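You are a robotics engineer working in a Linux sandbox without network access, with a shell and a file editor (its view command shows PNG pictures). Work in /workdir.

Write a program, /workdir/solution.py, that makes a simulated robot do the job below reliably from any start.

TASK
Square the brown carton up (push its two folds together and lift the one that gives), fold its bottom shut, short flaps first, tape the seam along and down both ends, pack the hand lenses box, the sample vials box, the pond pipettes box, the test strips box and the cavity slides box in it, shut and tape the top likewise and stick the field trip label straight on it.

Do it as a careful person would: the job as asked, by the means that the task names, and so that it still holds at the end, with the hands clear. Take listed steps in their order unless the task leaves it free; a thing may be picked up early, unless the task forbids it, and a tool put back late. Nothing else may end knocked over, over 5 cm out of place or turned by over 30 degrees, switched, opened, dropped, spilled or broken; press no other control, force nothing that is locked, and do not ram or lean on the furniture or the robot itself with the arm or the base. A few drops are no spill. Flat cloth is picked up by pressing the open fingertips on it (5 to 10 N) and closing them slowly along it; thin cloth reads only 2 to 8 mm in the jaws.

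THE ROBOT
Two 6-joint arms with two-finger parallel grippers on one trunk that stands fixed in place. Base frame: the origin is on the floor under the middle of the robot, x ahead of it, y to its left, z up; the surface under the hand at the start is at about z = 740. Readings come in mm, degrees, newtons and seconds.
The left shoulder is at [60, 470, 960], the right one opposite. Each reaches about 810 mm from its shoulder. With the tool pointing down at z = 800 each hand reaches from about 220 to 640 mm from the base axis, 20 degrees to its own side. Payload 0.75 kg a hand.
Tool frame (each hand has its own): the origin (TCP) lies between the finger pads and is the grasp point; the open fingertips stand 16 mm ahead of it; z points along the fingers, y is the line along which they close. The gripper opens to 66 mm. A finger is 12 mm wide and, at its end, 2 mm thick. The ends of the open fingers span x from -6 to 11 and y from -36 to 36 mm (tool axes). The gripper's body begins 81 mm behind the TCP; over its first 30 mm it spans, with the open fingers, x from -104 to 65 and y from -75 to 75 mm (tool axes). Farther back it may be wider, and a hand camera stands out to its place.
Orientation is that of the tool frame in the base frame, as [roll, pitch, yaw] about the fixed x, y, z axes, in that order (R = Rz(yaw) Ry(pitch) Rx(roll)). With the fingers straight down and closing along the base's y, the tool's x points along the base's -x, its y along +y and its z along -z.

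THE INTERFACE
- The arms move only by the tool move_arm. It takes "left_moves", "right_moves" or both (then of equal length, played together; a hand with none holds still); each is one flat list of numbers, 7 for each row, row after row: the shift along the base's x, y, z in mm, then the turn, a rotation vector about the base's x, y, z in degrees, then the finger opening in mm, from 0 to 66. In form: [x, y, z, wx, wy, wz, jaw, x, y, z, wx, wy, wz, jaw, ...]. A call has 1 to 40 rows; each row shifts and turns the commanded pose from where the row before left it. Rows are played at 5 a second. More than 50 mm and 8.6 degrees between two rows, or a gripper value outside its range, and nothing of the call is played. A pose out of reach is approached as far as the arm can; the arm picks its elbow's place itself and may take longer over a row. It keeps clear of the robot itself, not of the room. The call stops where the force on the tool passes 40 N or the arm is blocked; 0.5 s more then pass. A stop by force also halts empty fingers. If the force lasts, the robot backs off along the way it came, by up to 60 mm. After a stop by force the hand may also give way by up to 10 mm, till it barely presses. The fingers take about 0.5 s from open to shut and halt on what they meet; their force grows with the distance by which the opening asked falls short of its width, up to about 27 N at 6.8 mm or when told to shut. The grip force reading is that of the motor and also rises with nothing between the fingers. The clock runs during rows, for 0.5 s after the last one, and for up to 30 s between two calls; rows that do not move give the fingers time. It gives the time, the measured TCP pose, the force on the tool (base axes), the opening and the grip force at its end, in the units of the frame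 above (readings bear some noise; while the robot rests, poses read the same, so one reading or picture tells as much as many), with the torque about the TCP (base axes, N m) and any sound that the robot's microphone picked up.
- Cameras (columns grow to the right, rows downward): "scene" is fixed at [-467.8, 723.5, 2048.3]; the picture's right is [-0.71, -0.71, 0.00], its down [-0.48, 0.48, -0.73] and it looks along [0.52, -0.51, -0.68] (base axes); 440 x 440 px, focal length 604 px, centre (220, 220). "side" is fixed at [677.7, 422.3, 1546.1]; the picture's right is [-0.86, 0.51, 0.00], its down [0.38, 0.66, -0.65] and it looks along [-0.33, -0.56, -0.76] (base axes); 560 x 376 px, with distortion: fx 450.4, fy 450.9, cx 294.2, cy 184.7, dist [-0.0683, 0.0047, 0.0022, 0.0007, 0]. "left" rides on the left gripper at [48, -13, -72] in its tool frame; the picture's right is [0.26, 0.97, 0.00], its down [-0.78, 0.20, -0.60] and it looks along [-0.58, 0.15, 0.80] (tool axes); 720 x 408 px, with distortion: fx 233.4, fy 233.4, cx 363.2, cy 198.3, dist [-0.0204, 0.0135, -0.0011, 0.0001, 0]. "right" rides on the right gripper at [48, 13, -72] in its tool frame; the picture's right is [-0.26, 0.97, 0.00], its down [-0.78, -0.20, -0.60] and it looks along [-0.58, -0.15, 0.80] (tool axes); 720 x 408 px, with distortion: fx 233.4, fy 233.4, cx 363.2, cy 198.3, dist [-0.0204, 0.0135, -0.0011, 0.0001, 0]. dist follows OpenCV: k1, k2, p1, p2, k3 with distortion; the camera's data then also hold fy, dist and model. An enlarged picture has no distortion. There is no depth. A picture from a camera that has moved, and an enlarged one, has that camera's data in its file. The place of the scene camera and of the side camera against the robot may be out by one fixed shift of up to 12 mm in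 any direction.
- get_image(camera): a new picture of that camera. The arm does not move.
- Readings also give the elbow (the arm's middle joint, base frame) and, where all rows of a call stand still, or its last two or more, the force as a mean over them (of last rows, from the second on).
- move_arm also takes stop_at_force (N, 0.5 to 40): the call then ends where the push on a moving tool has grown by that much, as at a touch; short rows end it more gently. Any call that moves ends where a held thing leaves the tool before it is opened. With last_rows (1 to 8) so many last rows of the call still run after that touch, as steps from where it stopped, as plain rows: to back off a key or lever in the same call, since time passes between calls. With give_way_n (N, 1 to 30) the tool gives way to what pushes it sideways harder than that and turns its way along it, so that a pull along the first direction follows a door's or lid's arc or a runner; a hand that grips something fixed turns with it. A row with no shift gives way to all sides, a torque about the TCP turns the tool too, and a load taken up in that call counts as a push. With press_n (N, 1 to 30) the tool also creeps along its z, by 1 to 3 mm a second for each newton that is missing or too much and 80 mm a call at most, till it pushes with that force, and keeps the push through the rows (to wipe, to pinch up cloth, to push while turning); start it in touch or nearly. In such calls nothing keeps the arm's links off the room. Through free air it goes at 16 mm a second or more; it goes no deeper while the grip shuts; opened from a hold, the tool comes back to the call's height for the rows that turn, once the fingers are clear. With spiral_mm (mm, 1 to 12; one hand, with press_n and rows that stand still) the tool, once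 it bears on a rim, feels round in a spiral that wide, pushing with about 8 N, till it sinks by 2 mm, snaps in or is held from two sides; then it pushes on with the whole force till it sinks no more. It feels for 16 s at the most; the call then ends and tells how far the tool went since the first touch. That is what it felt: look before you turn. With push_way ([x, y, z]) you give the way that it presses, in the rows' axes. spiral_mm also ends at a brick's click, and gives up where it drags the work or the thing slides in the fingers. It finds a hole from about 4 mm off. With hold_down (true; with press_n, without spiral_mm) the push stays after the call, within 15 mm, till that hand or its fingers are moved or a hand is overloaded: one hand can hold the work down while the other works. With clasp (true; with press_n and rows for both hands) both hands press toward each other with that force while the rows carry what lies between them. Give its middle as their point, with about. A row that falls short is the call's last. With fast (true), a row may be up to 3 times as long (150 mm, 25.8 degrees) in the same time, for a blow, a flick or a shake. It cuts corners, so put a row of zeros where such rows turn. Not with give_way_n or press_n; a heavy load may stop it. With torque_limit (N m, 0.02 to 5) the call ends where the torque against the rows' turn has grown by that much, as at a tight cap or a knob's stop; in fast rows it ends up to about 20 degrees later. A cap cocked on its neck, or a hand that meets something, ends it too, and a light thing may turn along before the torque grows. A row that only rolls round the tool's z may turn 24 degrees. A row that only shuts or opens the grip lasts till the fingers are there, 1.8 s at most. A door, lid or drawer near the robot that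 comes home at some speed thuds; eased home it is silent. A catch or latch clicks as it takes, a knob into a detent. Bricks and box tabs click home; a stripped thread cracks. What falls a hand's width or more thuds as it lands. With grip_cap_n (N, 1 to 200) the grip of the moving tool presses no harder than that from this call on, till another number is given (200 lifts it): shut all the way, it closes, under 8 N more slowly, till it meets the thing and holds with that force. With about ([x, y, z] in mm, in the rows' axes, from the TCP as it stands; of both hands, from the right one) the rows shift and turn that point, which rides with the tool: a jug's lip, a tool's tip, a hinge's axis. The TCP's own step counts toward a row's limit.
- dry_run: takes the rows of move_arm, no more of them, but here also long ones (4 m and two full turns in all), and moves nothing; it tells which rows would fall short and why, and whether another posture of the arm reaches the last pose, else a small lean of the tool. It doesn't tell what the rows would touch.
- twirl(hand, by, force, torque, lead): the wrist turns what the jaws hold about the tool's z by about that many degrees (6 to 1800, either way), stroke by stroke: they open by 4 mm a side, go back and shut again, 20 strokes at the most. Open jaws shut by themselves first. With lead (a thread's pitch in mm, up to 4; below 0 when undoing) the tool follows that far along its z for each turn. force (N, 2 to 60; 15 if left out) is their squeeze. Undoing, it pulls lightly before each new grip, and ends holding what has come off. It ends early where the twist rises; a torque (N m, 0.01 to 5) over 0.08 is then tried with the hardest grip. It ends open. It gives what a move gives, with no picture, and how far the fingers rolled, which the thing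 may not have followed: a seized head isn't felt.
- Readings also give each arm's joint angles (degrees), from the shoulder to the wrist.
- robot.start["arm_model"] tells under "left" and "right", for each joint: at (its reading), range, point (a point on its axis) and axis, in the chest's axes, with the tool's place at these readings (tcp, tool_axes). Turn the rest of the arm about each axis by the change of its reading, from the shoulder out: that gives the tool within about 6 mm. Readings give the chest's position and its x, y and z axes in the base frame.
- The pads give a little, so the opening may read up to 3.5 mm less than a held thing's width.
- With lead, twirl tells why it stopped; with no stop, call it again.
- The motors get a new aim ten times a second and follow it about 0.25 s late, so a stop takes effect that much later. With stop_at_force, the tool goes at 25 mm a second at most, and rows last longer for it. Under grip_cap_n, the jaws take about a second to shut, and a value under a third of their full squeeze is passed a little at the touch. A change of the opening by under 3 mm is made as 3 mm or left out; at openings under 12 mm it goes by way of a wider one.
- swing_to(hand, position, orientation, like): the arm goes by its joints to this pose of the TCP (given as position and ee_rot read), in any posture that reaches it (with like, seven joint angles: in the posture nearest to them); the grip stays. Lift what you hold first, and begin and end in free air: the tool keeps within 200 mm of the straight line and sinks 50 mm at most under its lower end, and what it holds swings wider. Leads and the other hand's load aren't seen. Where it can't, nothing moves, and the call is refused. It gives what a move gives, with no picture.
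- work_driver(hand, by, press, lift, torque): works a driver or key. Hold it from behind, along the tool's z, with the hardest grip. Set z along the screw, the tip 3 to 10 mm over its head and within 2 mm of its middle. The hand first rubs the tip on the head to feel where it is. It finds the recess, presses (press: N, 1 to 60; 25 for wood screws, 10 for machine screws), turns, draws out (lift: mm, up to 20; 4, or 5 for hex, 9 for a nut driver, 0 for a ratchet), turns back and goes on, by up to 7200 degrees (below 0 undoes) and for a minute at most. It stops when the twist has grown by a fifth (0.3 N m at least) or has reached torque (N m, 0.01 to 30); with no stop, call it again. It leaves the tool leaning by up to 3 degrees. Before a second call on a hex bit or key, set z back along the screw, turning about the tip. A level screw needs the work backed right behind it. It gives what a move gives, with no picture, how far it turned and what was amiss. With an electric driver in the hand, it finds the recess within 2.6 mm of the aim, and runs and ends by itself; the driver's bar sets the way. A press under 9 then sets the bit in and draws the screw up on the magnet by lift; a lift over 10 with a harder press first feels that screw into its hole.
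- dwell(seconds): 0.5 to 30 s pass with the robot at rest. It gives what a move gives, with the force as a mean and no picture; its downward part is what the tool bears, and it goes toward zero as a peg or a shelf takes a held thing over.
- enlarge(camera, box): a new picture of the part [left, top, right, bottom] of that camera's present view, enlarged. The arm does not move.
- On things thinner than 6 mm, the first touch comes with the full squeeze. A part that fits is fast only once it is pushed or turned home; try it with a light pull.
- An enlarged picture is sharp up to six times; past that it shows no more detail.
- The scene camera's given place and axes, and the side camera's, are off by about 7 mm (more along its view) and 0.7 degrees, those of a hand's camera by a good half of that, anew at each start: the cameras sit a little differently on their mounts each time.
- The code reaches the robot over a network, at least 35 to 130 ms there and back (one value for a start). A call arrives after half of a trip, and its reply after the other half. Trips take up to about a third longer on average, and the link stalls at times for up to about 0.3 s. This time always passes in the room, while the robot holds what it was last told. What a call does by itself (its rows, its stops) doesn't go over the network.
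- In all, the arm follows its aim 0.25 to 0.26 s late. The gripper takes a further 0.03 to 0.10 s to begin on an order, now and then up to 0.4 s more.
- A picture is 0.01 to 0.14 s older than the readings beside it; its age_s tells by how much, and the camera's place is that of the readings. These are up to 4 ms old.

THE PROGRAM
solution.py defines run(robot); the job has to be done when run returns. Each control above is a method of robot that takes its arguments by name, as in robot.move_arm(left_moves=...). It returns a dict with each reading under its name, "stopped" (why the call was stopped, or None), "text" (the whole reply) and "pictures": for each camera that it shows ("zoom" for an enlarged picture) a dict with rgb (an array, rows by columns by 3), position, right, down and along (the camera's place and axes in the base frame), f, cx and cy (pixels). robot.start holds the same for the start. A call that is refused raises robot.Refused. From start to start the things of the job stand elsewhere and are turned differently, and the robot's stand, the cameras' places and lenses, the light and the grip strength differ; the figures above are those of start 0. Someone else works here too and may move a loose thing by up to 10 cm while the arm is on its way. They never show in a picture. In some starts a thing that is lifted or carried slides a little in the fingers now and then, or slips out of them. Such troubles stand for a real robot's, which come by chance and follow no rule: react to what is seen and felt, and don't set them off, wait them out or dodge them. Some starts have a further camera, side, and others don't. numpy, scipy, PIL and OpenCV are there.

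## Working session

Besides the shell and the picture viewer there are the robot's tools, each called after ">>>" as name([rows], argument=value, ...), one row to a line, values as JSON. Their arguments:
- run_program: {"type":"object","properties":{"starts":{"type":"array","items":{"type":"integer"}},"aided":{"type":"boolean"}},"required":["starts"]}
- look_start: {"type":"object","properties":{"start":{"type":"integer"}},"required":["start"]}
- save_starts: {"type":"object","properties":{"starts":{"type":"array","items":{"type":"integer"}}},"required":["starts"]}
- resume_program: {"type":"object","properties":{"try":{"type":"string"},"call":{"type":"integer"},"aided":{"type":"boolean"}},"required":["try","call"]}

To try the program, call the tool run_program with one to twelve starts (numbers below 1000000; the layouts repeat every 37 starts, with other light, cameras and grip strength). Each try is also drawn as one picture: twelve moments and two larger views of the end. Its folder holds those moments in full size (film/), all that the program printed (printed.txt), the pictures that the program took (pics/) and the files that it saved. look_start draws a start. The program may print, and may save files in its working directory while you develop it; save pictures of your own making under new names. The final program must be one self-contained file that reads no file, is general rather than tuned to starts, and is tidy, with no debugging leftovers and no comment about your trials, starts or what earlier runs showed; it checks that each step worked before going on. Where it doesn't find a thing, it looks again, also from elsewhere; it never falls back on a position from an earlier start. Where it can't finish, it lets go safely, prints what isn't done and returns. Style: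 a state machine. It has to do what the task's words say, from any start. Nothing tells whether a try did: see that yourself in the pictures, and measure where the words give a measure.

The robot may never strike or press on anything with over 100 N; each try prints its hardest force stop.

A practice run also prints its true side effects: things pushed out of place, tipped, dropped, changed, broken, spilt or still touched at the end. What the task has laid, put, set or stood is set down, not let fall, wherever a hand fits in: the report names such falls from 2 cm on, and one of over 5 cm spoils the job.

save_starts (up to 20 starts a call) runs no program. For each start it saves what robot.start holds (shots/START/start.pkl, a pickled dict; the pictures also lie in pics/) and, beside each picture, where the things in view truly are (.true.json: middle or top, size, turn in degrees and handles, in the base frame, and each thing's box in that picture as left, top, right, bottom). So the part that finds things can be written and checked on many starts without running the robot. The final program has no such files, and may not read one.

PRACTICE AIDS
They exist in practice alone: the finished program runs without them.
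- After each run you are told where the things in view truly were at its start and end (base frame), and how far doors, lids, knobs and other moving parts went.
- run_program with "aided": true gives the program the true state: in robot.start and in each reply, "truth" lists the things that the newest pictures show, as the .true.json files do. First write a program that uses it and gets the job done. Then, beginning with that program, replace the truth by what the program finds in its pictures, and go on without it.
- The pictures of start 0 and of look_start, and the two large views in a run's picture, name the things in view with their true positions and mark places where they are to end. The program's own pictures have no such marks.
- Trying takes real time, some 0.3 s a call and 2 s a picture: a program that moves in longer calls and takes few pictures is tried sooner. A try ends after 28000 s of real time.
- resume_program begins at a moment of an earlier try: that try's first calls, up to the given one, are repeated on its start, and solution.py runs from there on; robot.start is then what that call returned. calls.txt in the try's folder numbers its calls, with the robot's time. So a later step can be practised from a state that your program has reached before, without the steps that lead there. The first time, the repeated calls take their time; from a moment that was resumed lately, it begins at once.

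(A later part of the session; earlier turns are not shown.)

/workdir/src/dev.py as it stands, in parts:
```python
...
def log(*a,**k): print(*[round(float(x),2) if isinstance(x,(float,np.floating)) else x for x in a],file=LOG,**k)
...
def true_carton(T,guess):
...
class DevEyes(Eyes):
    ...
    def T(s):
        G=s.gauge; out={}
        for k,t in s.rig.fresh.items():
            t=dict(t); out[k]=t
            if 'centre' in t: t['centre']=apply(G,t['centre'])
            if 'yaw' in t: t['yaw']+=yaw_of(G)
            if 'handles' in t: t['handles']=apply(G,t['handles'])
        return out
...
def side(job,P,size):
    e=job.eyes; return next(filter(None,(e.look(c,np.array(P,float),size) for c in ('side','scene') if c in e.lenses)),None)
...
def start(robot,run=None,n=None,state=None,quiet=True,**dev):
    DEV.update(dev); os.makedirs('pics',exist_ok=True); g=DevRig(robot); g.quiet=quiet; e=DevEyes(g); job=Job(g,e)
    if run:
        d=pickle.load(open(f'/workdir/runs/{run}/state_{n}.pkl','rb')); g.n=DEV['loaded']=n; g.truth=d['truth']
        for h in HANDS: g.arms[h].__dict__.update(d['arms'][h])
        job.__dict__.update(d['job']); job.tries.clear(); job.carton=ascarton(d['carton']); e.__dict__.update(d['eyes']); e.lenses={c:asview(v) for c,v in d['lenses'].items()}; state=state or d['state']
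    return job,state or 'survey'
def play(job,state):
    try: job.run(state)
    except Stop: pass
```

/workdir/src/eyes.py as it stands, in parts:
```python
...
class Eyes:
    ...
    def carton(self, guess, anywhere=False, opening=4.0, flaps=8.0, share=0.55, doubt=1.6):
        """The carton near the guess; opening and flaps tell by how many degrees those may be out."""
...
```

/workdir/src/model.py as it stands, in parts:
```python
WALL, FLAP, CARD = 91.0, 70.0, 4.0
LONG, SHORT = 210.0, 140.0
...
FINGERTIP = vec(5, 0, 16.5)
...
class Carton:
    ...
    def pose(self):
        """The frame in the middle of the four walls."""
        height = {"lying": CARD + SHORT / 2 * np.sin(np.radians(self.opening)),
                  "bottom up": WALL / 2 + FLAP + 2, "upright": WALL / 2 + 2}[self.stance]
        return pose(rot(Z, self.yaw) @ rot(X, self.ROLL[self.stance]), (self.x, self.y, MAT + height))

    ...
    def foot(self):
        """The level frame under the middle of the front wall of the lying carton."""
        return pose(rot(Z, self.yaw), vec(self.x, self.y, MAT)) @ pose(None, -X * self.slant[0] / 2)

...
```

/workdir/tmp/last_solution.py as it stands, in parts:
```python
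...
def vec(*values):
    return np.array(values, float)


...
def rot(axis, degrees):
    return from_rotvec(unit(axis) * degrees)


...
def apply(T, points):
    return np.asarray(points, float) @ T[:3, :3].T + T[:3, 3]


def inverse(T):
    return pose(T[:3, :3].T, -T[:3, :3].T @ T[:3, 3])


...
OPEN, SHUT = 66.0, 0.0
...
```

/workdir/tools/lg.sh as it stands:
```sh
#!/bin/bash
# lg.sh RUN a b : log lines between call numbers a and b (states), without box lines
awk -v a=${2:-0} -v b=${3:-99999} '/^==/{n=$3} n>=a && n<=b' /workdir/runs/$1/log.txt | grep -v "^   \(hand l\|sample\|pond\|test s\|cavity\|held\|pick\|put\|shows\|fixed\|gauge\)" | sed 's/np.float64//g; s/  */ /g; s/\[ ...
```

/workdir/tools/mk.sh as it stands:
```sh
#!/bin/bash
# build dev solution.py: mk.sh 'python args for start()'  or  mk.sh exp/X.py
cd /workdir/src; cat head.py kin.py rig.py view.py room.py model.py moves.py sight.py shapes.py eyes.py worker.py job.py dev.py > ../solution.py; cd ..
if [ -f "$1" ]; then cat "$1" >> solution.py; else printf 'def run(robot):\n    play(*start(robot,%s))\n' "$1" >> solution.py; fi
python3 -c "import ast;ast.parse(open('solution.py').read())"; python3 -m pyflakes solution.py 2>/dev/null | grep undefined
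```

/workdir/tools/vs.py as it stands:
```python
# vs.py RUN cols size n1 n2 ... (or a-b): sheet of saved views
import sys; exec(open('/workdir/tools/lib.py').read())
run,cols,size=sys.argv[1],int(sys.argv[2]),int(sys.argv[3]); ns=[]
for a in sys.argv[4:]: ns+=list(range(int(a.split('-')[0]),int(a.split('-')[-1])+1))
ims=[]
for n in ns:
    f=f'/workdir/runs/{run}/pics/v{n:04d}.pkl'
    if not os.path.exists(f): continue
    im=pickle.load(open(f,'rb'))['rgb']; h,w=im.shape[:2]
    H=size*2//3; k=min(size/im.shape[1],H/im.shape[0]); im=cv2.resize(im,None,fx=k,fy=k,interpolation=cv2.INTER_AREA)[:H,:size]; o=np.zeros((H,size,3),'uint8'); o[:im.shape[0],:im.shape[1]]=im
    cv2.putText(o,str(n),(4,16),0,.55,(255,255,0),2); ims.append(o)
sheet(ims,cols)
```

```bash
cd /workdir; W=150 tools/lg.sh 108_start24 230 420 | grep -v "lookout" | cut -c1-150 | head -75
```

```text
== tape_left_wall 240 t0
 miss [0.8 0.4 -1.3] [0. 0. 0.] 0 -143 -20
 hang #245 Rscsi 236 0.43 d0.6 [17.9 0.1 0.7 11.4 0.9] | true [17.5 -0.4] roller err [-0.6 4.4 4.6]
 C #249 LRscsi 310 0.75 d0.9 bo [329.4 -152.7 -87.4 87.2] [90 90 90 90] | err [-0.5 2.8 0.2 -0.3] [90 89 90 90] 
 miss [-0.4 0. -0.5] [0.6 0.3 -0.9] 0 -131 -46
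 miss [0.5 -0.4 0.8] [0.3 0.3 -1.3] 0 -131 -46
253 t373 r p[315.4 -31.6 1103.6] e[-6.5 6.2 -6.1] F[-5. -9. -13.] w22.6 heard=rip
 miss [-3.4 -2.7 1.3] [0.7 0. -0.7] 0 -121 -46
 miss [-3.5 -1.4 -0.5] [0.7 -1.9 0.2] 0 -121 -46
255 t376 r p[310.7 -37.9 1124. ] e[-8.3 8.7 -6.3] F[6. 21. 2.] w22.6 heard=rip
 miss [-3. 1.4 0.7] [0.7 -2.9 -0.2] 0 -121 -26
256 t378 r p[312.5 -50.1 1141.4] e[-7.8 9.6 -8.9] F[7. 22. 4.] w22.6 heard=rip
 miss [-3. -0.3 2.8] [0.7 -1.9 0.3] 0 -121 -6
 miss [-0.7 2.5 -1.8] [0.7 -2.1 2.2] 0 -91 22
 miss [0.6 0.4 1.1] [0.2 -0.4 1. ] 0 -91 22
259 t385 r p[316. -94.5 1159.9] e[2. 0.3 -0.6] F[-2. -3. 2.] w21.7 heard=rip
 miss [-2. -1.1 2.9] [0.6 -0.1 1.7] 0 -90 14
 hang #262 Rscsi 229 0.42 d0.6 [17.9 0.7 1.1 13.8 0.9] | true [17. 0.6] roller err [1.3 3.3 4.4]
 C #266 LRscsi 304 0.74 d0.8 bo [326.8 -152.3 -87.5 87. ] [90 90 90 90] | err [-0.4 3.1 0.2 -0.5] [90 90 90 90] 
 roller -90.65 3.34 8.99
== tape_seam 266 t0
268 t394 r p[311.5 -152.6 1154.4] e[-2. 0.2 -0.2] F[4. 5. 6.] w21.7 heard=rip
 miss [-2.3 4.4 4.7] [-0.8 -0.9 1.7] 0 -65 14
269 t396 r p[317.4 -212.3 1143.3] e[-1.9 1.1 2.1] F[5. 6. 6.] w21.7 heard=rip, rip
 miss [0.7 1.7 2.7] [-2.4 2.2 1.7] 0 -40 14
270 t399 r p[321.9 -280.1 1127. ] e[-1.4 1.5 5.5] F[3. 3. 5.] w21.7 heard=rip
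 miss [1.5 -1.9 -2.2] [-1.9 3.4 1.7] 0 -10 14
271 t402 r p[322.8 -340.2 1105.4] e[-1.1 2.9 6.8] F[1. 2. 4.] w21.7 heard=rip
 miss [2.2 -0.7 -5. ] [-0.8 2.1 1.7] 0 20 14
272 t404 r p[325.5 -400.1 1067.4] e[0.3 1.3 0.3] F[-0. 0. 3.] w22.3 heard=rip
 miss [-0.9 2.2 1.3] [0.8 1.6 1.7] 0 48 14
273 t407 r p[330.1 -450. 1027.1] e[0.8 0.9 -0.8] F[0. 2. 3.] w22.3 heard=rip
 miss [0.8 -1.5 -0.1] [0.2 3.1 1.7] 0 74 14
== tape_right_wall 274 t408
 hang #279 LRscsi 257 0.42 d0.6 [17.4 5.1 2.1 12.4 0.4] | true [17. 5.8] roller err [-0.1 0.7 4.3]
 C #283 LRscsi 170 0.41 d1.3 NONE | true [329.9 -155.5 -87.6 87.5] [90 90 90 90] 
 C #283 LRscsi 201 0.51 d1.3 bo [329.1 -155.7 -88.4 88.6] [90 90 90 90] | err [-0.8 -0.2 -0.8 1.1] [90 90 90 90] 
285 t421 r p[330.7 -481.7 1007.4] e[0.4 0. -0.5] F[-4. 5. 2.] w22.3 heard=rip
 miss [-0.9 0.8 -0.1] [0.7 2.1 1.7] 0 97 14
 miss [-0.1 -3.8 -1.6] [0. 2.6 1.7] 0 130 10
 miss [-0.3 -0.4 -0.1] [-0. -0.1 0.6] 0 130 10
 miss [-0. -1.3 1.3] [-0.2 -0.3 0.5] 0 130 -10
 miss [8.4 6.6 -5.3] [-0.2 -1.3 1.4] 0 121 -12
 miss [10.7 4.1 -4.1] [-0.2 3.4 -2.3] 1 121 -12
 miss [11.6 0.8 -2.3] [-0.2 6.3 -5.2] 2 121 -12
 miss [12.5 0.5 -1.9] [-0.2 6.8 -6.8] 3 121 -12
293 t434 l p[310.4 -39.1 880.4] e[2.6 0.9 -3.5] F[-2. 6. 1.] w0.0 r p[335.4 -484.3 972. ] e[-0.9 0.3 0.1] F[5. -6. -2.] w22.3 heard=rip
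 miss [16. 2. -4.4] [-0.2 7.1 -8.1] 3 121 -32
 miss [21.7 0.5 -16.5] [-0.2 8.5 -11.1] 3 121 -51
295 t439 l p[317. -34.9 878.6] e[7.8 4.1 -4.8] F[0. 4. 0.] w0.0 r p[338.2 -425.1 1035.1] e[2. 3.3 10.1] F[-1. -2. 7.] w23.6 heard=rip
 miss [31.5 -10.4 -21.5] [-0.2 8.9 -14. ] 3 121 -52
!! TROUBLE tape_right_wall 295 something holds the tape gun up
 PEEK 296 Bb=90 Bw=92 Fb=90 Ft=0 Lb=90 Lt=0 Lw=88
== take_stock 296 t0
298 t445 r p[462.3 -533.2 1063.1] e[1.4 1.1 5.1] F[-3. 0. -3.] w21.7 heard=snap
 C #309 scsi 201 0.93 d1.7 NONE | true [325.9 -160.4 -85.3 87.5] [90 90 90 90] 
 C #313 scsiRscsi 559 0.85 d0.8 bo [325.6 -160.1 -85.5 89.7] [90 84 76 85] | err [-0.4 0.3 -0.2 2.2] [90 90 90 90] 
 C #319 LRscsi 463 0.81 d0.8 bo [325.6 -161.2 -85.6 89.1] [93 90 83 81] | err [-0.4 -0.8 -0.3 1.6] [90 90 90 90] 
== hold_flaps 335 t0
 C #339 Lscsi 255 0.80 d1.1 bo [327.8 -161.2 -85.4 90.3] [93 90 83 81] | err [1.8 -0.8 -0.1 2.8] [90 90 90 90] 
== check_flaps 340 t498
 C #343 Lscsi 175 0.84 d1.6 bo [325.9 -158.2 -85.6 88. ] [87 88 76 85] | err [-0.1 2.2 -0.2 0.5] [90 90 90 90] 
 proud -1.98
== fetch_gun 343 t0
 red tape gun #348 LRscsi 308 0.93 d0.9 [376.2 -535. 769. 16.3] | err [2. 2.2 0. 0.6] 
 hang #360 LRscsi 302 0.62 d0.5 [21.4 -1. 0.2 4.7 4. ] | true [20.7 0.2] roller err [-2.5 -1.2 -0.9]
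 hang #365 LRscsi 306 0.63 d0.4 [21.5 -1. 0.2 4.7 4.2] | true [20.7 0. ] roller err [-2.7 -1.3 -1.2]
== tape_left_wall 365 t0
 miss [4.8 -3.5 -10.6] [0. 0. 0.] 3 -143 -20
 hang #370 Rscsi 286 0.53 d0.6 [21.5 -0.8 1.2 4. 4.3] | true [20.3 0. ] roller err [2.1 0.1 -0.8]
 C #374 LRscsi 283 0.69 d1.0 bo [326.1 -158.2 -85.2 87.1] [90 90 90 90] | err [0.1 2.3 0.1 -0.4] [90 90 90 90] 
 miss [3.7 -2.5 -4.1] [3.3 -2.5 -7.4] 0 -131 -46
 miss [-0.7 -1.3 0.6] [5.9 -4.2 -10.3] 0 -131 -46
 miss [-0.5 -1.6 0.3] [5.4 -5.2 -9.9] 0 -121 -46
 miss [-1.2 -1.7 0.3] [5.4 -6.3 -9.7] 1 -121 -46
```

```bash
cd /workdir; grep -n "TROUBLE\|^==" runs/108_start24/log.txt | awk '{printf "%s %s %s | ", $1,$2,$3}' | cut -c1-1800; echo; W=150 tools/lg.sh 108_start24 745 810 | cut -c1-150 | head -30
```

```text
1:== survey 0 | 15:== clear_site 38 | 31:== drag_carton 94 | 34:== open_carton 107 | 38:== stand_bottom_up 131 | 41:== brace_carton 147 | 44:== fold_short_flaps 162 | 50:== fold_near_flap 187 | 54:== fold_far_flap 200 | 56:== check_flaps 214 | 59:== fetch_gun 218 | 63:== tape_left_wall 240 | 83:== tape_seam 266 | 96:== tape_right_wall 274 | 114:!! TROUBLE tape_right_wall | 116:== take_stock 296 | 127:== hold_flaps 335 | 129:== check_flaps 340 | 132:== fetch_gun 343 | 136:== tape_left_wall 365 | 158:== tape_seam 394 | 171:== tape_right_wall 402 | 189:== put_gun_back 424 | 191:== check_tape 434 | 194:== turn_upright 444 | 197:== splay_flaps 463 | 202:== pack_boxes 489 | 207:!! TROUBLE pack_boxes | 209:== take_stock 504 | 217:== splay_flaps 532 | 218:== pack_boxes 532 | 227:== pack_boxes 556 | 241:== pack_boxes 601 | 255:== pack_boxes 648 | 269:== pack_boxes 694 | 271:!! TROUBLE pack_boxes | 273:== take_stock 700 | 277:== splay_flaps 715 | 278:== pack_boxes 715 | 292:== pack_boxes 761 | 293:== fold_short_flaps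 762 | 299:== fold_near_flap 787 | 302:!! TROUBLE fold_near_flap | 304:== take_stock 799 | 307:== bring_back 814 | 308:!! TROUBLE bring_back | 310:== take_stock 816 | 313:== bring_back 829 | 314:!! TROUBLE bring_back | 316:== take_stock 831 | 319:== bring_back 844 | 320:!! TROUBLE bring_back | 322:== take_stock 846 | 325:== bring_back 859 | 326:!! TROUBLE bring_back | 328:== take_stock 861 | 331:== bring_back 874 | 332:!! TROUBLE bring_back | 

== pack_boxes 761 t0
== fold_short_flaps 762 t1103
 C #768 LRscsi 316 0.88 d0.8 up [342.4 -142.1 -90.2 87.1] [-26 -43 -19 -33] | err [-0.4 1.7 0.3 -0.3] [-27 -42 -22 -33] 
 C #776 LRscsi 252 0.81 d1.2 up [343.7 -143.4 -90.6 85.5] [-27 -42 100 100] | err [0.4 1.3 -0.1 -1.9] [-27 -42 109 100] 
 tip [-2.1 28.5 -34.7]
 C #781 LRscsi 232 0.84 d1.0 up [341.6 -146.2 -90.3 85.7] [-25 -44 100 101] | err [-1.8 -1.8 -0.1 -1.7] [-25 -42 109 110] 
 C #787 LRscsi 244 0.84 d1.0 up [343.7 -144.7 -91.1 85.1] [-27 -42 100 100] | err [0.8 0.6 -0.5 -2.3] [-27 -42 108 108] 
== fold_near_flap 787 t0
 PEEK 792 Bb=90 Bt=17 Bw=92 Fb=90 Ft=-42 Lb=90 Lt=108 Rt=107 hand[-30.2 28.8 -70. ]t0 samp[38.7 11.5 -69. ]t0 pond[10.7 15.6 -38. ]t6 test[-49.3 4.8 -
 C #798 LRscsi 301 0.67 d0.8 up [386.1 -154.8 -112.3 88. ] [4 92 99 47] | err [3.4 2. 0.7 0.5] [6 -42 64 86] 
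!! TROUBLE fold_near_flap 798 the near flap does not lie over the short ones
 PEEK 799 Bb=90 Bt=5 Bw=92 Ft=-42 Lb=90 Lt=64 Lw=88 Rt=86 hand[-33.2 -4.1 -70. ]t0 samp[38.4 -6.7 -69. ]t0 pond[8.1 -8.6 -38. ]t5 test[-43.3 -28.3 -40
== take_stock 799 t0
 C #806 Lscsi 279 0.83 d1.3 up [384.7 -158.5 -112.3 89. ] [0 -40 94 51] | err [1.9 -2.2 0.9 1.5] [2 -42 94 81] 
 C #812 LRscsi 401 0.81 d1.0 up [387.4 -157.4 -112.9 88.2] [0 -37 97 50] | err [4.7 -0.9 0.1 0.7] [2 -42 64 81] 
```

```bash
cd /workdir; python3 tools/vs.py 108_start24 4 380 784-799
```

```text
(no output)
```

View /workdir/tmp/a.png

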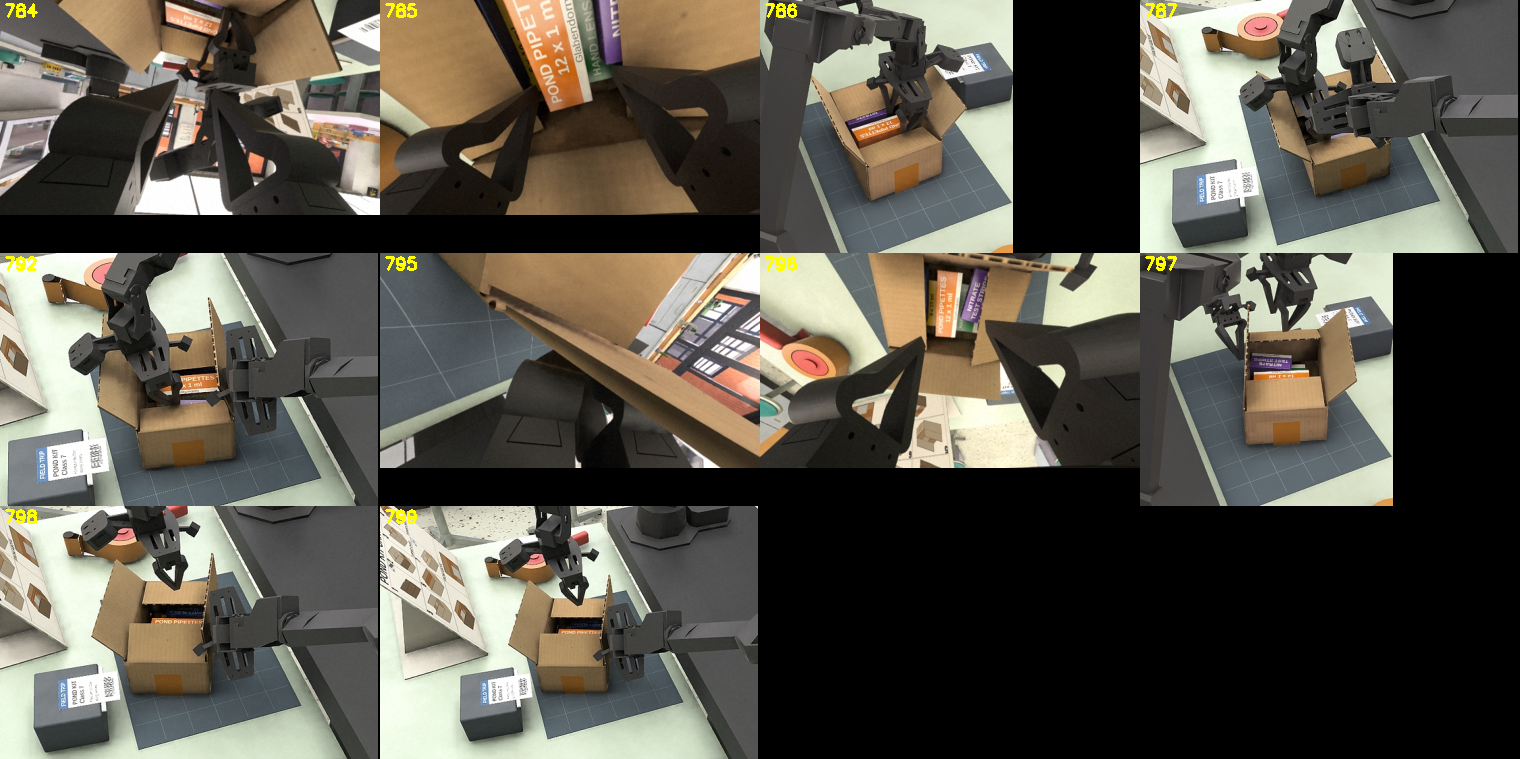

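```bash
cd /workdir; grep -n -B7 -A2 "TROUBLE check_flaps" runs/108_start13/log.txt | sed 's/  */ /g; s/\[ /[/g' | cut -c1-150 | grep -v "hand l\|sample\|pond\|test s\|cavity" | head -50; grep -A3 "== check_flaps" runs/108_start{24,42,27}/log.txt | grep -v "==\|^--\|red tape" | sed 's/  */ /g; s/\[ /[/g' | cut -c10-160
```

```text
254- C #738 LRscsi 428 0.92 d0.7 up [331.3 -166.9 -85.2 87.7] [83 -45 54 85] | err [1.7 -0.5 -0.1 -0.1] [83 -48 89 89] 
255-== fold_far_flap 738 t0
256- pinch right 2.6
257-== check_flaps 749 t1051
258- C #753 LRscsi 294 0.90 d1.0 up [329.9 -168.5 -84.9 85.8] [66 62 85 79] | err [0.5 -1.5 0.3 -2. ] [63 62 89 89] 
259- proud 31.79
260:!! TROUBLE check_flaps 753 the flaps do not lie flat
262-== take_stock 754 t0
--
264- C #766 LRscsi 488 0.85 d0.7 up [331.5 -166.3 -85.1 87.3] [48 39 87 81] | err [1.9 0.6 0.4 -0.5] [49 37 88 88] 
265-== hold_flaps 768 t1080
266- tight way left 0.3
267- C #772 Lscsi 255 0.86 d1.2 up [330.4 -166.6 -85.1 87.4] [48 39 87 81] | err [0.8 0.4 0.4 -0.4] [49 37 88 88] 
268-== check_flaps 773 t1092
269- C #776 Lscsi 234 0.84 d1.5 up [331.3 -169. -86.7 87.7] [86 36 70 93] | err [-2.2 -1. -0.2 -0.1] [84 37 89 90] 
270- proud 6.53
271:!! TROUBLE check_flaps 776 the flaps do not lie flat
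273-== take_stock 777 t0
--
275- C #788 LRscsi 522 0.82 d0.7 up [335.9 -166.9 -86.1 87.6] [48 39 82 95] | err [2.8 0.6 0.4 -0.2] [49 37 88 88] 
276-== hold_flaps 790 t1116
277- tight way left 0.56
278- C #794 Lscsi 251 0.88 d1.3 up [334. -166.8 -86.1 87.7] [48 39 82 95] | err [0.9 0.7 0.3 -0.1] [49 37 88 88] 
279-== check_flaps 795 t1128
280- C #798 Lscsi 263 0.89 d1.4 up [332.6 -165.1 -88.7 87.8] [90 37 97 93] | err [-2. -0.6 -0.1 -0. ] [89 38 90 90] 
281- proud 1.01
282:!! TROUBLE check_flaps 798 the flaps do not lie flat
284-== take_stock 799 t0
--
286- C #810 LRscsi 505 0.83 d0.7 up [337.5 -163.9 -88. 87.5] [49 39 109 94] | err [3.1 0.7 0.6 -0.3] [51 37 88 88] 
287-== hold_flaps 812 t1152
288- tight way left 0.71
289- C #816 Lscsi 261 0.87 d1.2 up [335. -163.8 -88.1 87.7] [49 39 109 94] | err [0.7 0.9 0.5 -0.1] [51 37 88 88] 
290-== check_flaps 817 t1163
291- C #820 Lscsi 239 0.86 d1.4 up [336.2 -161.5 -90.3 88.1] [89 37 97 94] | err [-1.7 -0.3 -0.3 0.3] [89 38 90 90] 
292- proud 1.29
293:!! TROUBLE check_flaps 820 the flaps do not lie flat
295-== take_stock 821 t0
start24/log.txt- C #218 LRscsi 281 0.86 d1.1 bo [329.7 -152.4 -87.7 86.9] [88 91 95 85] | err [0. 2.9 -0.2 -0.6] [90 89 90 90] 
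start24/log.txt- proud -0.89
start24/log.txt- C #343 Lscsi 175 0.84 d1.6 bo [325.9 -158.2 -85.6 88. ] [87 88 76 85] | err [-0.1 2.2 -0.2 0.5] [90 90 90 90] 
start24/log.txt- proud -1.98
start42/log.txt- C #238 LRscsi 264 0.79 d1.0 bo [313.7 -147.3 -90.1 87.1] [90 93 97 90] | err [-1.4 2.4 0.1 -0.3] [89 88 90 90] 
start42/log.txt- proud -0.96
start42/log.txt- C #727 LRscsi 275 0.81 d1.0 up [348. -141.7 -90.1 86.1] [68 92 93 90] | err [0.8 1.4 0.2 -1.3] [90 89 90 90] 
start42/log.txt- proud -0.95
start27/log.txt- C #324 LRscsi 291 0.89 d1.1 bo [324.9 -132.4 -86.9 86.8] [87 90 71 87] | err [-1.7 0.2 0.3 -0.7] [89 89 90 90] 
start27/log.txt- proud -0.51
start27/log.txt- C #457 Lscsi 248 0.90 d1.4 bo [322.3 -131. -85.3 86.9] [83 100 85 86] | err [-2.3 -0.2 -0.1 -0.6] [90 90 90 90] 
start27/log.txt- proud -2.65
start27/log.txt- C #875 LRscsi 352 0.87 d0.9 up [352.5 -140.3 -90.4 87.1] [90 93 90 81] | err [1.2 2.3 0.6 -0.4] [90 89 90 90] 
start27/log.txt- proud -1.36
start27/log.txt- C #984 Lscsi 290 0.84 d1.5 up [354.8 -155.8 -91.4 81.6] [88 102 92 81] | err [1.9 1.5 0.5 -5.8] [90 90 90 90] 
start27/log.txt- proud -1.82
```

```bash
cd /workdir; for s in 42 13 27; do echo "# $s"; awk '/^== tape_left_wall/{printf "\n%s L:",$3} /^== tape_seam/{printf " S:"} /^== tape_right_wall/{printf " R:"} /heard=/{n=gsub(/rip/,"rip"); m=gsub(/snap/,"snap"); for(i=0;i<n;i++)printf "r"; for(i=0;i<m;i++)printf "X"} /   miss/{gsub(/[\[\]]/," "); printf "(%d,%d|%d %d %d|f%d) ",$9,$10,$2,$3,$4,$8} /   tape /{printf "\n%s",$0} /TROUBLE tape|TROUBLE check_tape/{printf "\n%s",$0}' runs/108_start$s/log.txt | sed 's/|f0//g'; echo; done
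```

```text
# 42

260 L:(-143,-20|0 0 0) (-131,-46|0 0 -1) (-131,-46|1 0 -1) (-121,-46|0 -2 3) r(-121,-46|0 -1 0|f1) (-121,-46|0 -1 0|f1) r(-121,-26|0 1 0|f1) r(-121,-6|0 1 1|f1) (-91,22|-1 1 -2) (-91,22|1 0 -2) r(-90,14|3 2 1)  S:r(-65,14|0 2 0) rr(-40,14|0 0 0) r(-10,14|0 -1 0) r(20,14|-1 0 -1) r(48,14|-1 0 2) rr(74,14|-1 0 2)  R:r(97,14|1 1 1) (130,10|-3 -3 2) (130,10|0 -1 0) (130,-10|0 -1 0) r(121,-12|2 1 1) r(121,-32|2 0 0) r(121,-51|2 0 0) (121,-52|2 0 -1) X(121,-54|1 -2 -1) (123,-54|0 -2 -3) 
   tape 81 82 83 82 82 81 80 79 78 76 75 75 75 75 74 73 73 74 76 19 21 21 62 61 65
749 L:(-143,-20|0 0 -5) (-131,-46|-1 -2 -1) (-131,-46|0 -1 0) (-121,-46|0 -1 1) r(-121,-46|-1 -1 0|f1) (-121,-46|-1 -1 0|f1) rX(-121,-26|-1 0 3|f1) (-121,-6|-1 -1 0|f1) (-91,22|2 5 -3) (-91,22|0 1 0) r(-90,14|5 -2 0)  S:r(-65,14|0 5 0) r(-40,14|0 0 -2) r(-10,14|0 -1 -4) r(20,14|0 0 -3) r(48,14|-1 0 1) rr(74,14|-2 2 0)  R:r(97,14|0 0 0) (130,10|-1 -3 0) (130,10|-1 -2 0) (130,-10|0 0 0) r(121,-12|0 0 1) r(121,-32|0 -2 -1) rrX(121,-51|0 0 0) (121,-52|1 0 0) X(121,-54|-2 -2 -1) (123,-54|-3 -6 -5) 
   tape 82 82 80 79 78 76 75 74 74 74 75 75 75 74 73 72 73 72 62 19 17 17 61 65 70
# 13

239 L:(-143,-20|-1 -1 0) (-131,-46|1 0 -2) (-131,-46|0 1 2) (-121,-46|0 -4 1) (-121,-46|0 0 0|f1) (-121,-46|0 0 0|f2) (-121,-46|0 0 0|f3) (-121,-46|0 0 0|f3) r(-121,-26|0 0 2|f3) r(-121,-6|0 1 1|f3) (-91,22|0 4 -1) (-91,22|1 0 -1) r(-90,14|3 0 -1)  S:r(-65,14|0 4 -1) r(-40,14|-1 0 -1) r(-10,14|-3 0 2) r(20,14|-1 -1 1) r(48,14|1 1 2) r(74,14|0 0 2)  R:r(97,14|1 0 1) (130,10|-1 -4 1) (130,10|0 0 0) (130,-10|0 0 0) r(121,-12|-1 0 3) (121,-32|-1 0 0) r(121,-51|-1 0 0) (121,-52|0 0 -3) X(121,-54|-2 -3 -2) (123,-54|-4 -4 -5) 
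   tape 79 79 79 78 76 74 74 74 74 73 72 73 74 74 73 72 72 71 70 27 27 25 54 57 62
864 L:(-143,-20|0 0 -1) (-131,-46|0 -1 -1) (-131,-46|0 -1 0) r(-121,-46|0 -3 0) (-121,-46|-1 0 2) rX(-121,-26|-1 4 3) r(-121,-6|-1 0 0) (-91,22|0 0 -2) (-91,22|0 1 -1) r(-90,14|1 -2 -3)  S:r(-65,14|2 4 -1) r(-40,14|-3 1 3) rr(-10,14|-1 0 2) r(20,14|2 0 2) r(48,14|1 0 2) rr(74,14|-1 0 2)  R:r(97,14|1 0 0) (130,10|-2 -4 1) (130,10|0 0 1) (130,-10|1 0 -1) r(121,-12|0 0 3) (121,-32|-1 -1 -1) rrX(121,-51|-1 -1 0) rr(121,-52|0 0 -1) X(121,-54|-2 -3 -1) (123,-54|-6 -5 -4) 
   tape 80 78 79 77 77 77 76 74 75 77 75 74 73 66 62 55 57 59 58 27 27 27 63 67 71
# 27

346 L:(-143,-20|-4 -7 -10) (-131,-46|0 -1 -1) (-131,-46|0 0 4) (-121,-46|0 -1 -1) (-121,-46|-1 -2 1|f1) (-121,-46|0 -1 0|f2) (-121,-46|0 -1 0|f3) (-121,-46|0 0 0|f3) r(-121,-26|0 3 4|f3) r(-121,-6|0 0 -1|f3) (-91,22|0 4 -2) (-91,22|0 0 0) r(-90,14|2 -1 -2)  S:r(-65,14|-2 5 0) rr(-40,14|0 0 -1) r(-10,14|0 -1 -2) rr(20,14|0 0 -1) r(48,14|-2 1 2) r(74,14|0 -1 2)  R:r(97,14|1 2 2) (130,10|0 -4 1) (130,10|0 -1 0) (130,-10|0 0 -1) r(121,-12|2 2 1) r(121,-32|1 -1 0) r(121,-51|1 0 -1) (121,-52|1 0 0) X(121,-54|0 -2 -3) (123,-54|-1 -4 -4) 
   tape 73 73 74 75 74 74 73 71 45 46 47 48 49 46 7 7 7 7 8 25 26 22 64 64 67
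!! TROUBLE check_tape 425 there is no tape on the seam
479 L:(-143,-20|1 -1 -1) (-131,-46|1 -1 -2|f1) (-131,-46|1 -2 -3|f1) (-121,-46|-2 -4 2|f1) (-121,-46|-1 -3 2|f2) (-121,-46|-1 -2 1|f3) (-121,-46|-1 0 0|f3) r(-121,-26|-1 2 0|f3) r(-121,-6|-1 0 -1|f3) (-91,22|-1 5 -1|f1) (-91,22|0 0 -2|f1) r(-90,14|5 -2 -2|f1)  S:r(-65,14|2 6 0|f1) rr(-40,14|-2 2 0|f1) r(-10,14|0 -1 0|f1) r(20,14|-1 0 2|f1) r(48,14|-1 0 2|f1) r(74,14|-1 0 2|f1)  R:r(97,14|1 1 3|f1) (130,10|-1 -6 3|f1) (130,10|0 -2 1|f1) (130,-10|0 0 0|f1) r(121,-12|-1 -1 1|f1) r(121,-32|-1 0 1|f1) r(121,-51|-2 0 -1|f1) (121,-52|-3 0 -1|f1) X(121,-54|-6 -3 -3|f1) (123,-54|-7 -2 -4|f1) 
   tape 73 74 76 76 75 73 71 70 68 58 56 55 55 55 55 54 51 49 47 26 24 23 61 64 70
897 L:(-143,-20|2 -3 -3|f1) (-131,-46|0 0 0) (-131,-46|0 0 0) (-121,-46|0 -3 0) (-121,-46|-2 -1 2|f1) r(-121,-46|-2 -1 2|f2) (-121,-46|-2 2 0|f2) rX(-121,-26|-3 1 2|f2) r(-121,-6|-3 0 0|f2) (-91,22|3 1 -4) (-91,22|0 0 -1) r(-90,14|1 0 -2)  S:rr(-65,14|3 4 -1) r(-40,14|0 0 -1) r(-10,14|1 0 -3) rr(20,14|0 0 -3) r(48,14|-3 0 1) r(74,14|-1 0 1)  R:r(97,14|2 2 1) (130,10|-1 -5 2) (130,10|1 -1 0) (130,-10|-1 1 1) (121,-12|10 8 -6) (121,-12|13 4 -5|f1) (121,-12|14 2 -2|f2) (121,-12|15 2 -1|f3) r(121,-32|17 0 -4|f3) r(121,-51|23 -1 -17|f3) (121,-52|31 -12 -24|f3) 
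!! TROUBLE tape_right_wall 953 something holds the tape gun upX
1006 L:(-143,-20|4 -4 -7|f3) (-131,-46|1 -1 -3) (-131,-46|0 -1 -1) r(-121,-46|0 -2 2) (-121,-46|0 0 -1) rX(-121,-26|0 0 4) r(-121,-6|0 2 0) (-91,22|1 0 -3) (-91,22|-1 -1 0) r(-90,14|3 -1 -2)  S:r(-65,14|2 7 -1) r(-40,14|0 1 -1) rr(-10,14|0 -2 -4) r(20,14|0 0 -3) rr(48,14|-2 2 0) r(74,14|-2 1 0)  R:r(97,14|-1 0 0) (130,10|-1 -3 -1) (130,10|-1 0 0) (130,-10|1 0 -1) r(121,-12|-3 -4 -1) r(121,-32|0 0 0) rrX(121,-51|0 0 1) rr(121,-52|-1 -3 1) rX(121,-54|-3 -4 -1) (123,-54|-3 -3 -4) 
   tape 75 75 74 73 72 72 72 72 63 52 55 58 61 63 62 56 54 54 53 24 27 30 67 69 70
```

```bash
cd /workdir; python3 tools/vs.py 108_start13 4 380 735-754; sed -n 246,254p runs/108_start13/log.txt | cut -c1-160
```

```text
== fold_short_flaps 702 t977
   C #708 LRscsi 405 0.87 d0.7 up [ 326.5 -169.4  -84.5   88.3] [-30 -47 -27 -37] | err [ 1.7 -1.3  0.6  0.6] [-29 -48 -26 -36] 
   C #716 LRscsi 324 0.80 d1.1 up [ 329.8 -172.6  -84.9   87.6] [-31 -44 101 100] | err [ 3.7 -1.7  0.3 -0.1] [-31 -48  91 101] 
   tip [  4.3  36.3 -24.1]
   C #721 LRscsi 308 0.78 d1.1 up [ 330.8 -171.2  -84.9   88.1] [-31 -44 101 101] | err [ 3.5 -1.7  0.1  0.4] [-31 -48  93 112] 
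   C #727 LRscsi 355 0.80 d0.9 up [ 330.  -170.1  -84.6   89.8] [-31 -45 102 101] | err [ 2.3 -1.4  0.3  2.1] [-31 -48  92 111] 
== fold_near_flap 727 t0
   PEEK 732 Bt=82 Bw=92 Fb=90 Ft=-48 Lt=92 Lw=88 Rb=90 Rt=111 hand[-42.5   1.4 -70. ]t0 samp[ 26.8   1.1 -69. ]t0 pond[ -7.6  -1.8 -39. ]t2 test[-53.9 -13.6 -40
   C #738 LRscsi 428 0.92 d0.7 up [ 331.3 -166.9  -85.2   87.7] [ 83 -45  54  85] | err [ 1.7 -0.5 -0.1 -0.1] [ 83 -48  89  89] 
```

View /workdir/tmp/a.png

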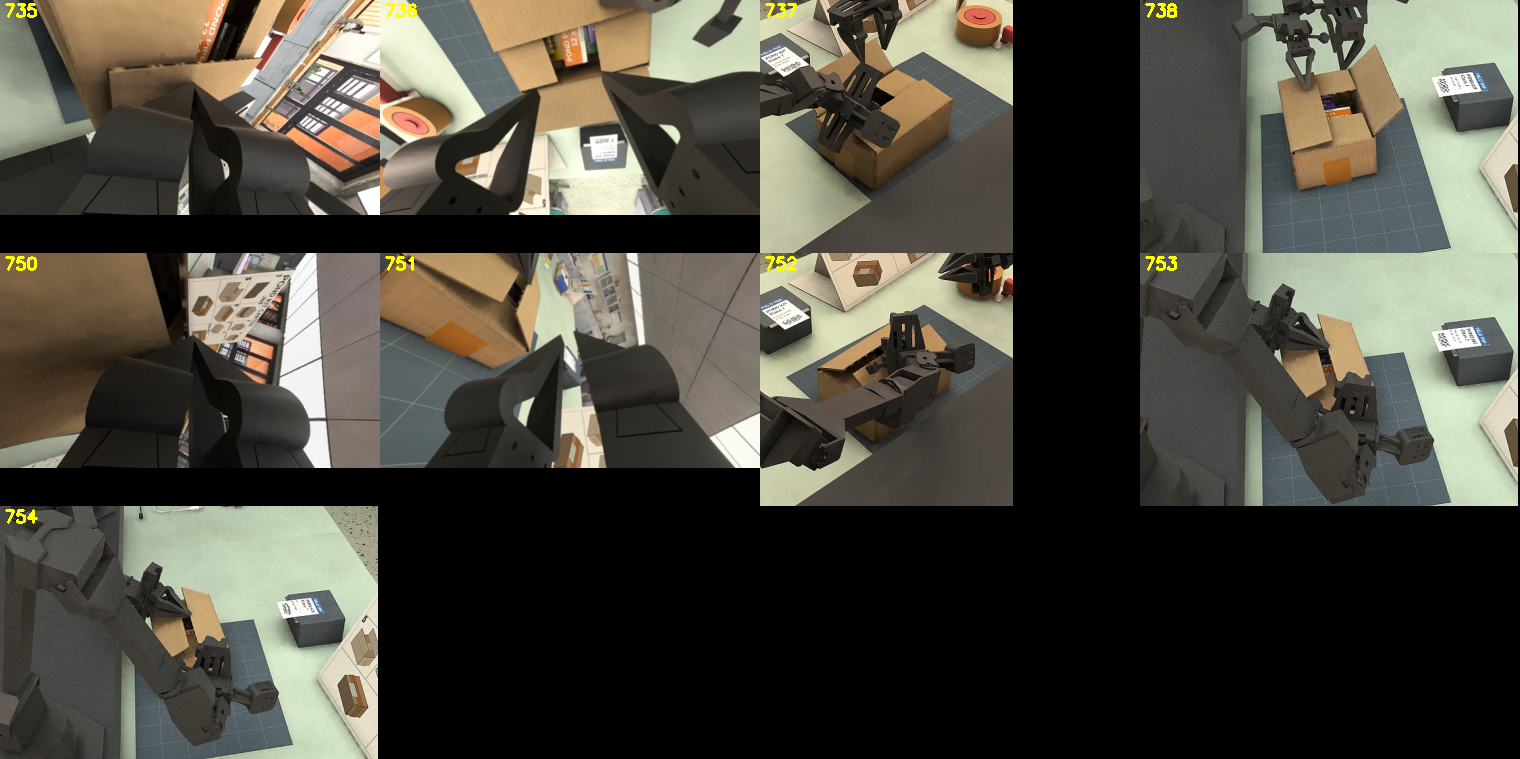

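```bash
cd /workdir; cat > exp/o1.py <<'EOF'
def run(robot):
    job,state=start(robot,'108_start40',169,halt=0,stop='stand_bottom_up'); g=job.rig; mv=g.move; F0=job.carton.foot
    def move(*a,**k):
        mv(*a,**k)
        tipR=apply(g.right.pose,FINGERTIP-Y*OPEN/2); tipL=apply(g.left.pose,FINGERTIP)
        side(job,job.carton.pose[:3,3],600); c,res=true_carton(job.eyes.T(),job.carton); side(job,tipR,70)
        if c:
            I=inverse(c.foot); R=apply(I,tipR)-vec(LONG/2,0,CARD); R=rot(Y,c.opening)@R-X*SHORT
            log(g.n,'op %.1f'%c.opening,'foot',apply(inverse(F0),c.foot[:3,3])[:2],'R in wall',R,'L',apply(I,tipL)+X*LONG/2,'eR',F0[:3,:3].T@(g.right.pose-g.right.goal)[:3,3],'F',F0[:3,:3].T@g.right.force,'%.0f'%res)
    g.move=move
    play(job,state)
EOF
tools/mk.sh exp/o1.py
```

```text
(no output)
```

>>> resume_program(try="108_start40", call=169, aided=true)

```text
start 40: the program ran to its end; ended at 282 s after 84 calls; force stops 1, the hardest at 49 N; side effects: none; picture: runs/109_start40/film.png
truly, at the start (base frame, mm): brown carton middle [352.0, -262.0, 743.0], turned -100.0 degrees; hand lenses box middle [301.0, 65.0, 756.0], turned 169.0 degrees; brown carton inside top [313.0, -256.0, 815.0], turned -100.0 degrees; sample vials box middle [374.0, -25.0, 757.0], turned -18.0 degrees; pond pipettes box middle [400.0, 89.0, 754.0], turned -89.0 degrees; test strips box middle [520.0, 184.0, 753.0], turned 179.0 degrees; cavity slides box middle [500.0, 88.0, 751.0], turned 158.0 degrees; field trip label middle [635.0, -134.0, 815.0], turned -106.0 degrees; brown carton left top flap middle [434.0, -241.0, 750.0], turned to 0.0 degrees (shut 90.0, open 0.0); brown carton front top flap middle [432.0, -276.0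, 743.0], turned to 0.0 degrees (shut 90.0, open 0.0); brown carton left wall middle [358.0, -228.0, 750.0], turned to 2.0 degrees (shut 90.0, open 0.0); brown carton back top flap middle [408.0, -414.0, 752.0], turned to 0.0 degrees (shut 90.0, open 0.0); brown carton back wall middle [328.0, -400.0, 752.0], turned to 178.0 degrees (shut 90.0, open 0.0); brown carton left bottom flap middle [281.0, -215.0, 750.0], turned to 0.0 degrees (shut 90.0, open 0.0); brown carton front bottom flap middle [271.0, -249.0, 743.0], turned to 0.0 degrees (shut 90.0, open 0.0); brown carton right wall middle [322.0, -435.0, 746.0], turned to 2.0 degrees (shut 90.0, open 0.0)
truly, at the end (base frame, mm): brown carton middle [337.0, -70.0, 743.0], turned -90.0 degrees; hand lenses box middle [288.0, 184.0, 756.0], turned 130.0 degrees; brown carton inside top [297.0, -70.0, 815.0], turned -90.0 degrees; sample vials box middle [291.0, 386.0, 757.0], turned 160.0 degrees; pond pipettes box middle [369.0, 265.0, 754.0], turned 147.0 degrees; test strips box middle [520.0, 184.0, 753.0], turned 179.0 degrees; cavity slides box middle [490.0, 302.0, 751.0], turned 159.0 degrees; field trip label middle [635.0, -134.0, 815.0], turned -106.0 degrees; brown carton back wall middle [337.0, -183.0, 830.0], turned to 143.5 degrees (shut 90.0, open 0.0); brown carton back bottom flap middle [255.0, -183.0, 830.0], turned to 0.1 degrees (shut 90.0, open 0.0); brown carton back top flap middle [418.0, -182.0, 830.0], turned to 0.0 degrees (shut 90.0, open 0.0); brown carton right wall middle [337.0, -233.0, 785.0], turned to 36.5 degrees (shut 90.0, open 0.0); brown carton right bottom flap middle [259.0, -232.0, 785.0], turned to -0.0 degrees (shut 90.0, open 0.0); brown carton right top flap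 middle [414.0, -232.0, 785.0], turned to 0.0 degrees (shut 90.0, open 0.0); brown carton left wall middle [336.0, -20.0, 788.0], turned to 36.5 degrees (shut 90.0, open 0.0); brown carton left bottom flap middle [259.0, -20.0, 788.0], turned to 0.1 degrees (shut 90.0, open 0.0)
truly, parts that move: brown carton left top flap turns from 90 (shut) to 0 (open) degrees: 0 at the start, 0 to 0 on the way, 0 at the end; brown carton front top flap turns from 90 (shut) to 0 (open) degrees: 0 at the start, 0 to 1.1 on the way, 1.1 at the end; brown carton left wall turns from 90 (shut) to 0 (open) degrees: 2 at the start, 2 to 93 on the way, 36.5 at the end; brown carton back top flap turns from 90 (shut) to 0 (open) degrees: 0 at the start, 0 to 0 on the way, 0 at the end; brown carton back wall turns from 90 (shut) to 0 (open) degrees: 178 at the start, 87 to 178 on the way, 143.5 at the end; brown carton left bottom flap turns from 90 (shut) to 0 (open) degrees: 0 at the start, 0 to 0.1 on the way, 0.1 at the end; brown carton front bottom flap turns from 90 (shut) to 0 (open) degrees: 0 at the start, 0 to 1.1 on the way, 1.1 at the end; brown carton right wall turns from 90 (shut) to 0 (open) degrees: 2 at the start, 2 to 93 on the way, 36.5 at the end
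open_carton: the carton is not to be seen
```

```bash
cd /workdir; grep -v "   C \|lookout" runs/109_start40/log.txt | sed 's/  */ /g; s/\[ /[/g' | cut -c1-170
```

```text
== open_carton 169 t0
178 op 2.0 foot [-0.6 -0.6] R in wall [14.7 -24.8 5. ] L [-13. -22.9 7.1] eR [-1. -0.2 6.4] F [-0.1 -1.8 4.1] 1
181 op 2.0 foot [-0.6 -0.6] R in wall [14.4 -25.6 -5.8] L [-13.2 -23.4 0.7] eR [-1.4 0.8 5.6] F [0.9 -2.2 3.9] 1
184 op 2.0 foot [-0.6 -0.6] R in wall [7.9 -22.6 10.1] L [-6.8 -25.4 0.9] eR [0.2 1.6 7.3] F [0.5 -3.3 3.9] 1
189 op 2.0 foot [-0.8 1.1] R in wall [2.1 -24.8 4.5] L [1. -27.8 1. ] eR [7.7 4. 0.6] F [8.9 -0.9 -2. ] 1
192 op 2.0 foot [-1.9 2.6] R in wall [2.4 -25.5 29.1] L [1.9 -27.6 0.8] eR [9.8 8.3 5.9] F [8.2 -1.4 -7.3] 22
 span 351.16 351.43195 op 2.0 foot [-2.8 3.3] R in wall [2.1 -25.2 41.4] L [3.2 -28.3 1. ] eR [21.5 13.7 7.3] F [17.9 -0.1 -5.4] 31
198 op 35.6 foot [1.7 0.8] R in wall [3. -25.8 0.6] L [1.1 -27.4 1.9] eR [14.6 12. 8.6] F [13.3 -1.7 -0.1] 1
 15.3 2.21 8.07
201 op 92.5 foot [20.3 1.3] R in wall [9.8 -24.8 -1.6] L [-15.3 -31.9 3.1] eR [11.2 9.7 4. ] F [10.8 -6.8 0.3] 9
204 op 93.0 foot [20.8 2.9] R in wall [3.5 -26.5 -2.2] L [-16.1 -32.7 2.9] eR [6.5 10.4 6.7] F [6.4 0.1 6. ] 4
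207 op 36.5 foot [-63.1 -9.6] R in wall [3.7 -22.9 71.6] L [-57.4 -8. 132.2] eR [1.6 6.4 6.4] F [0.5 1.4 4.2] 1
210 op 36.5 foot [-63. -9.7] R in wall [-99.9 -17.8 97. ] L [-58.2 -8.8 132. ] eR [-0.1 1.2 5.2] F [4.9 -5.2 2.6] 1
213 op 36.5 foot [-63. -9.4] R in wall [84.8 -17.9 106. ] L [-58.5 -9.8 132.2] eR [-0. 1.8 8.2] F [-1.1 -0.2 -5. ] 1
!! TROUBLE open_carton 252 the carton is not to be seen
 PEEK 253 Bb=0 Bt=0 Bw=144 Lb=0 Lw=36 Rb=-0 Rt=0 Rw=36
```

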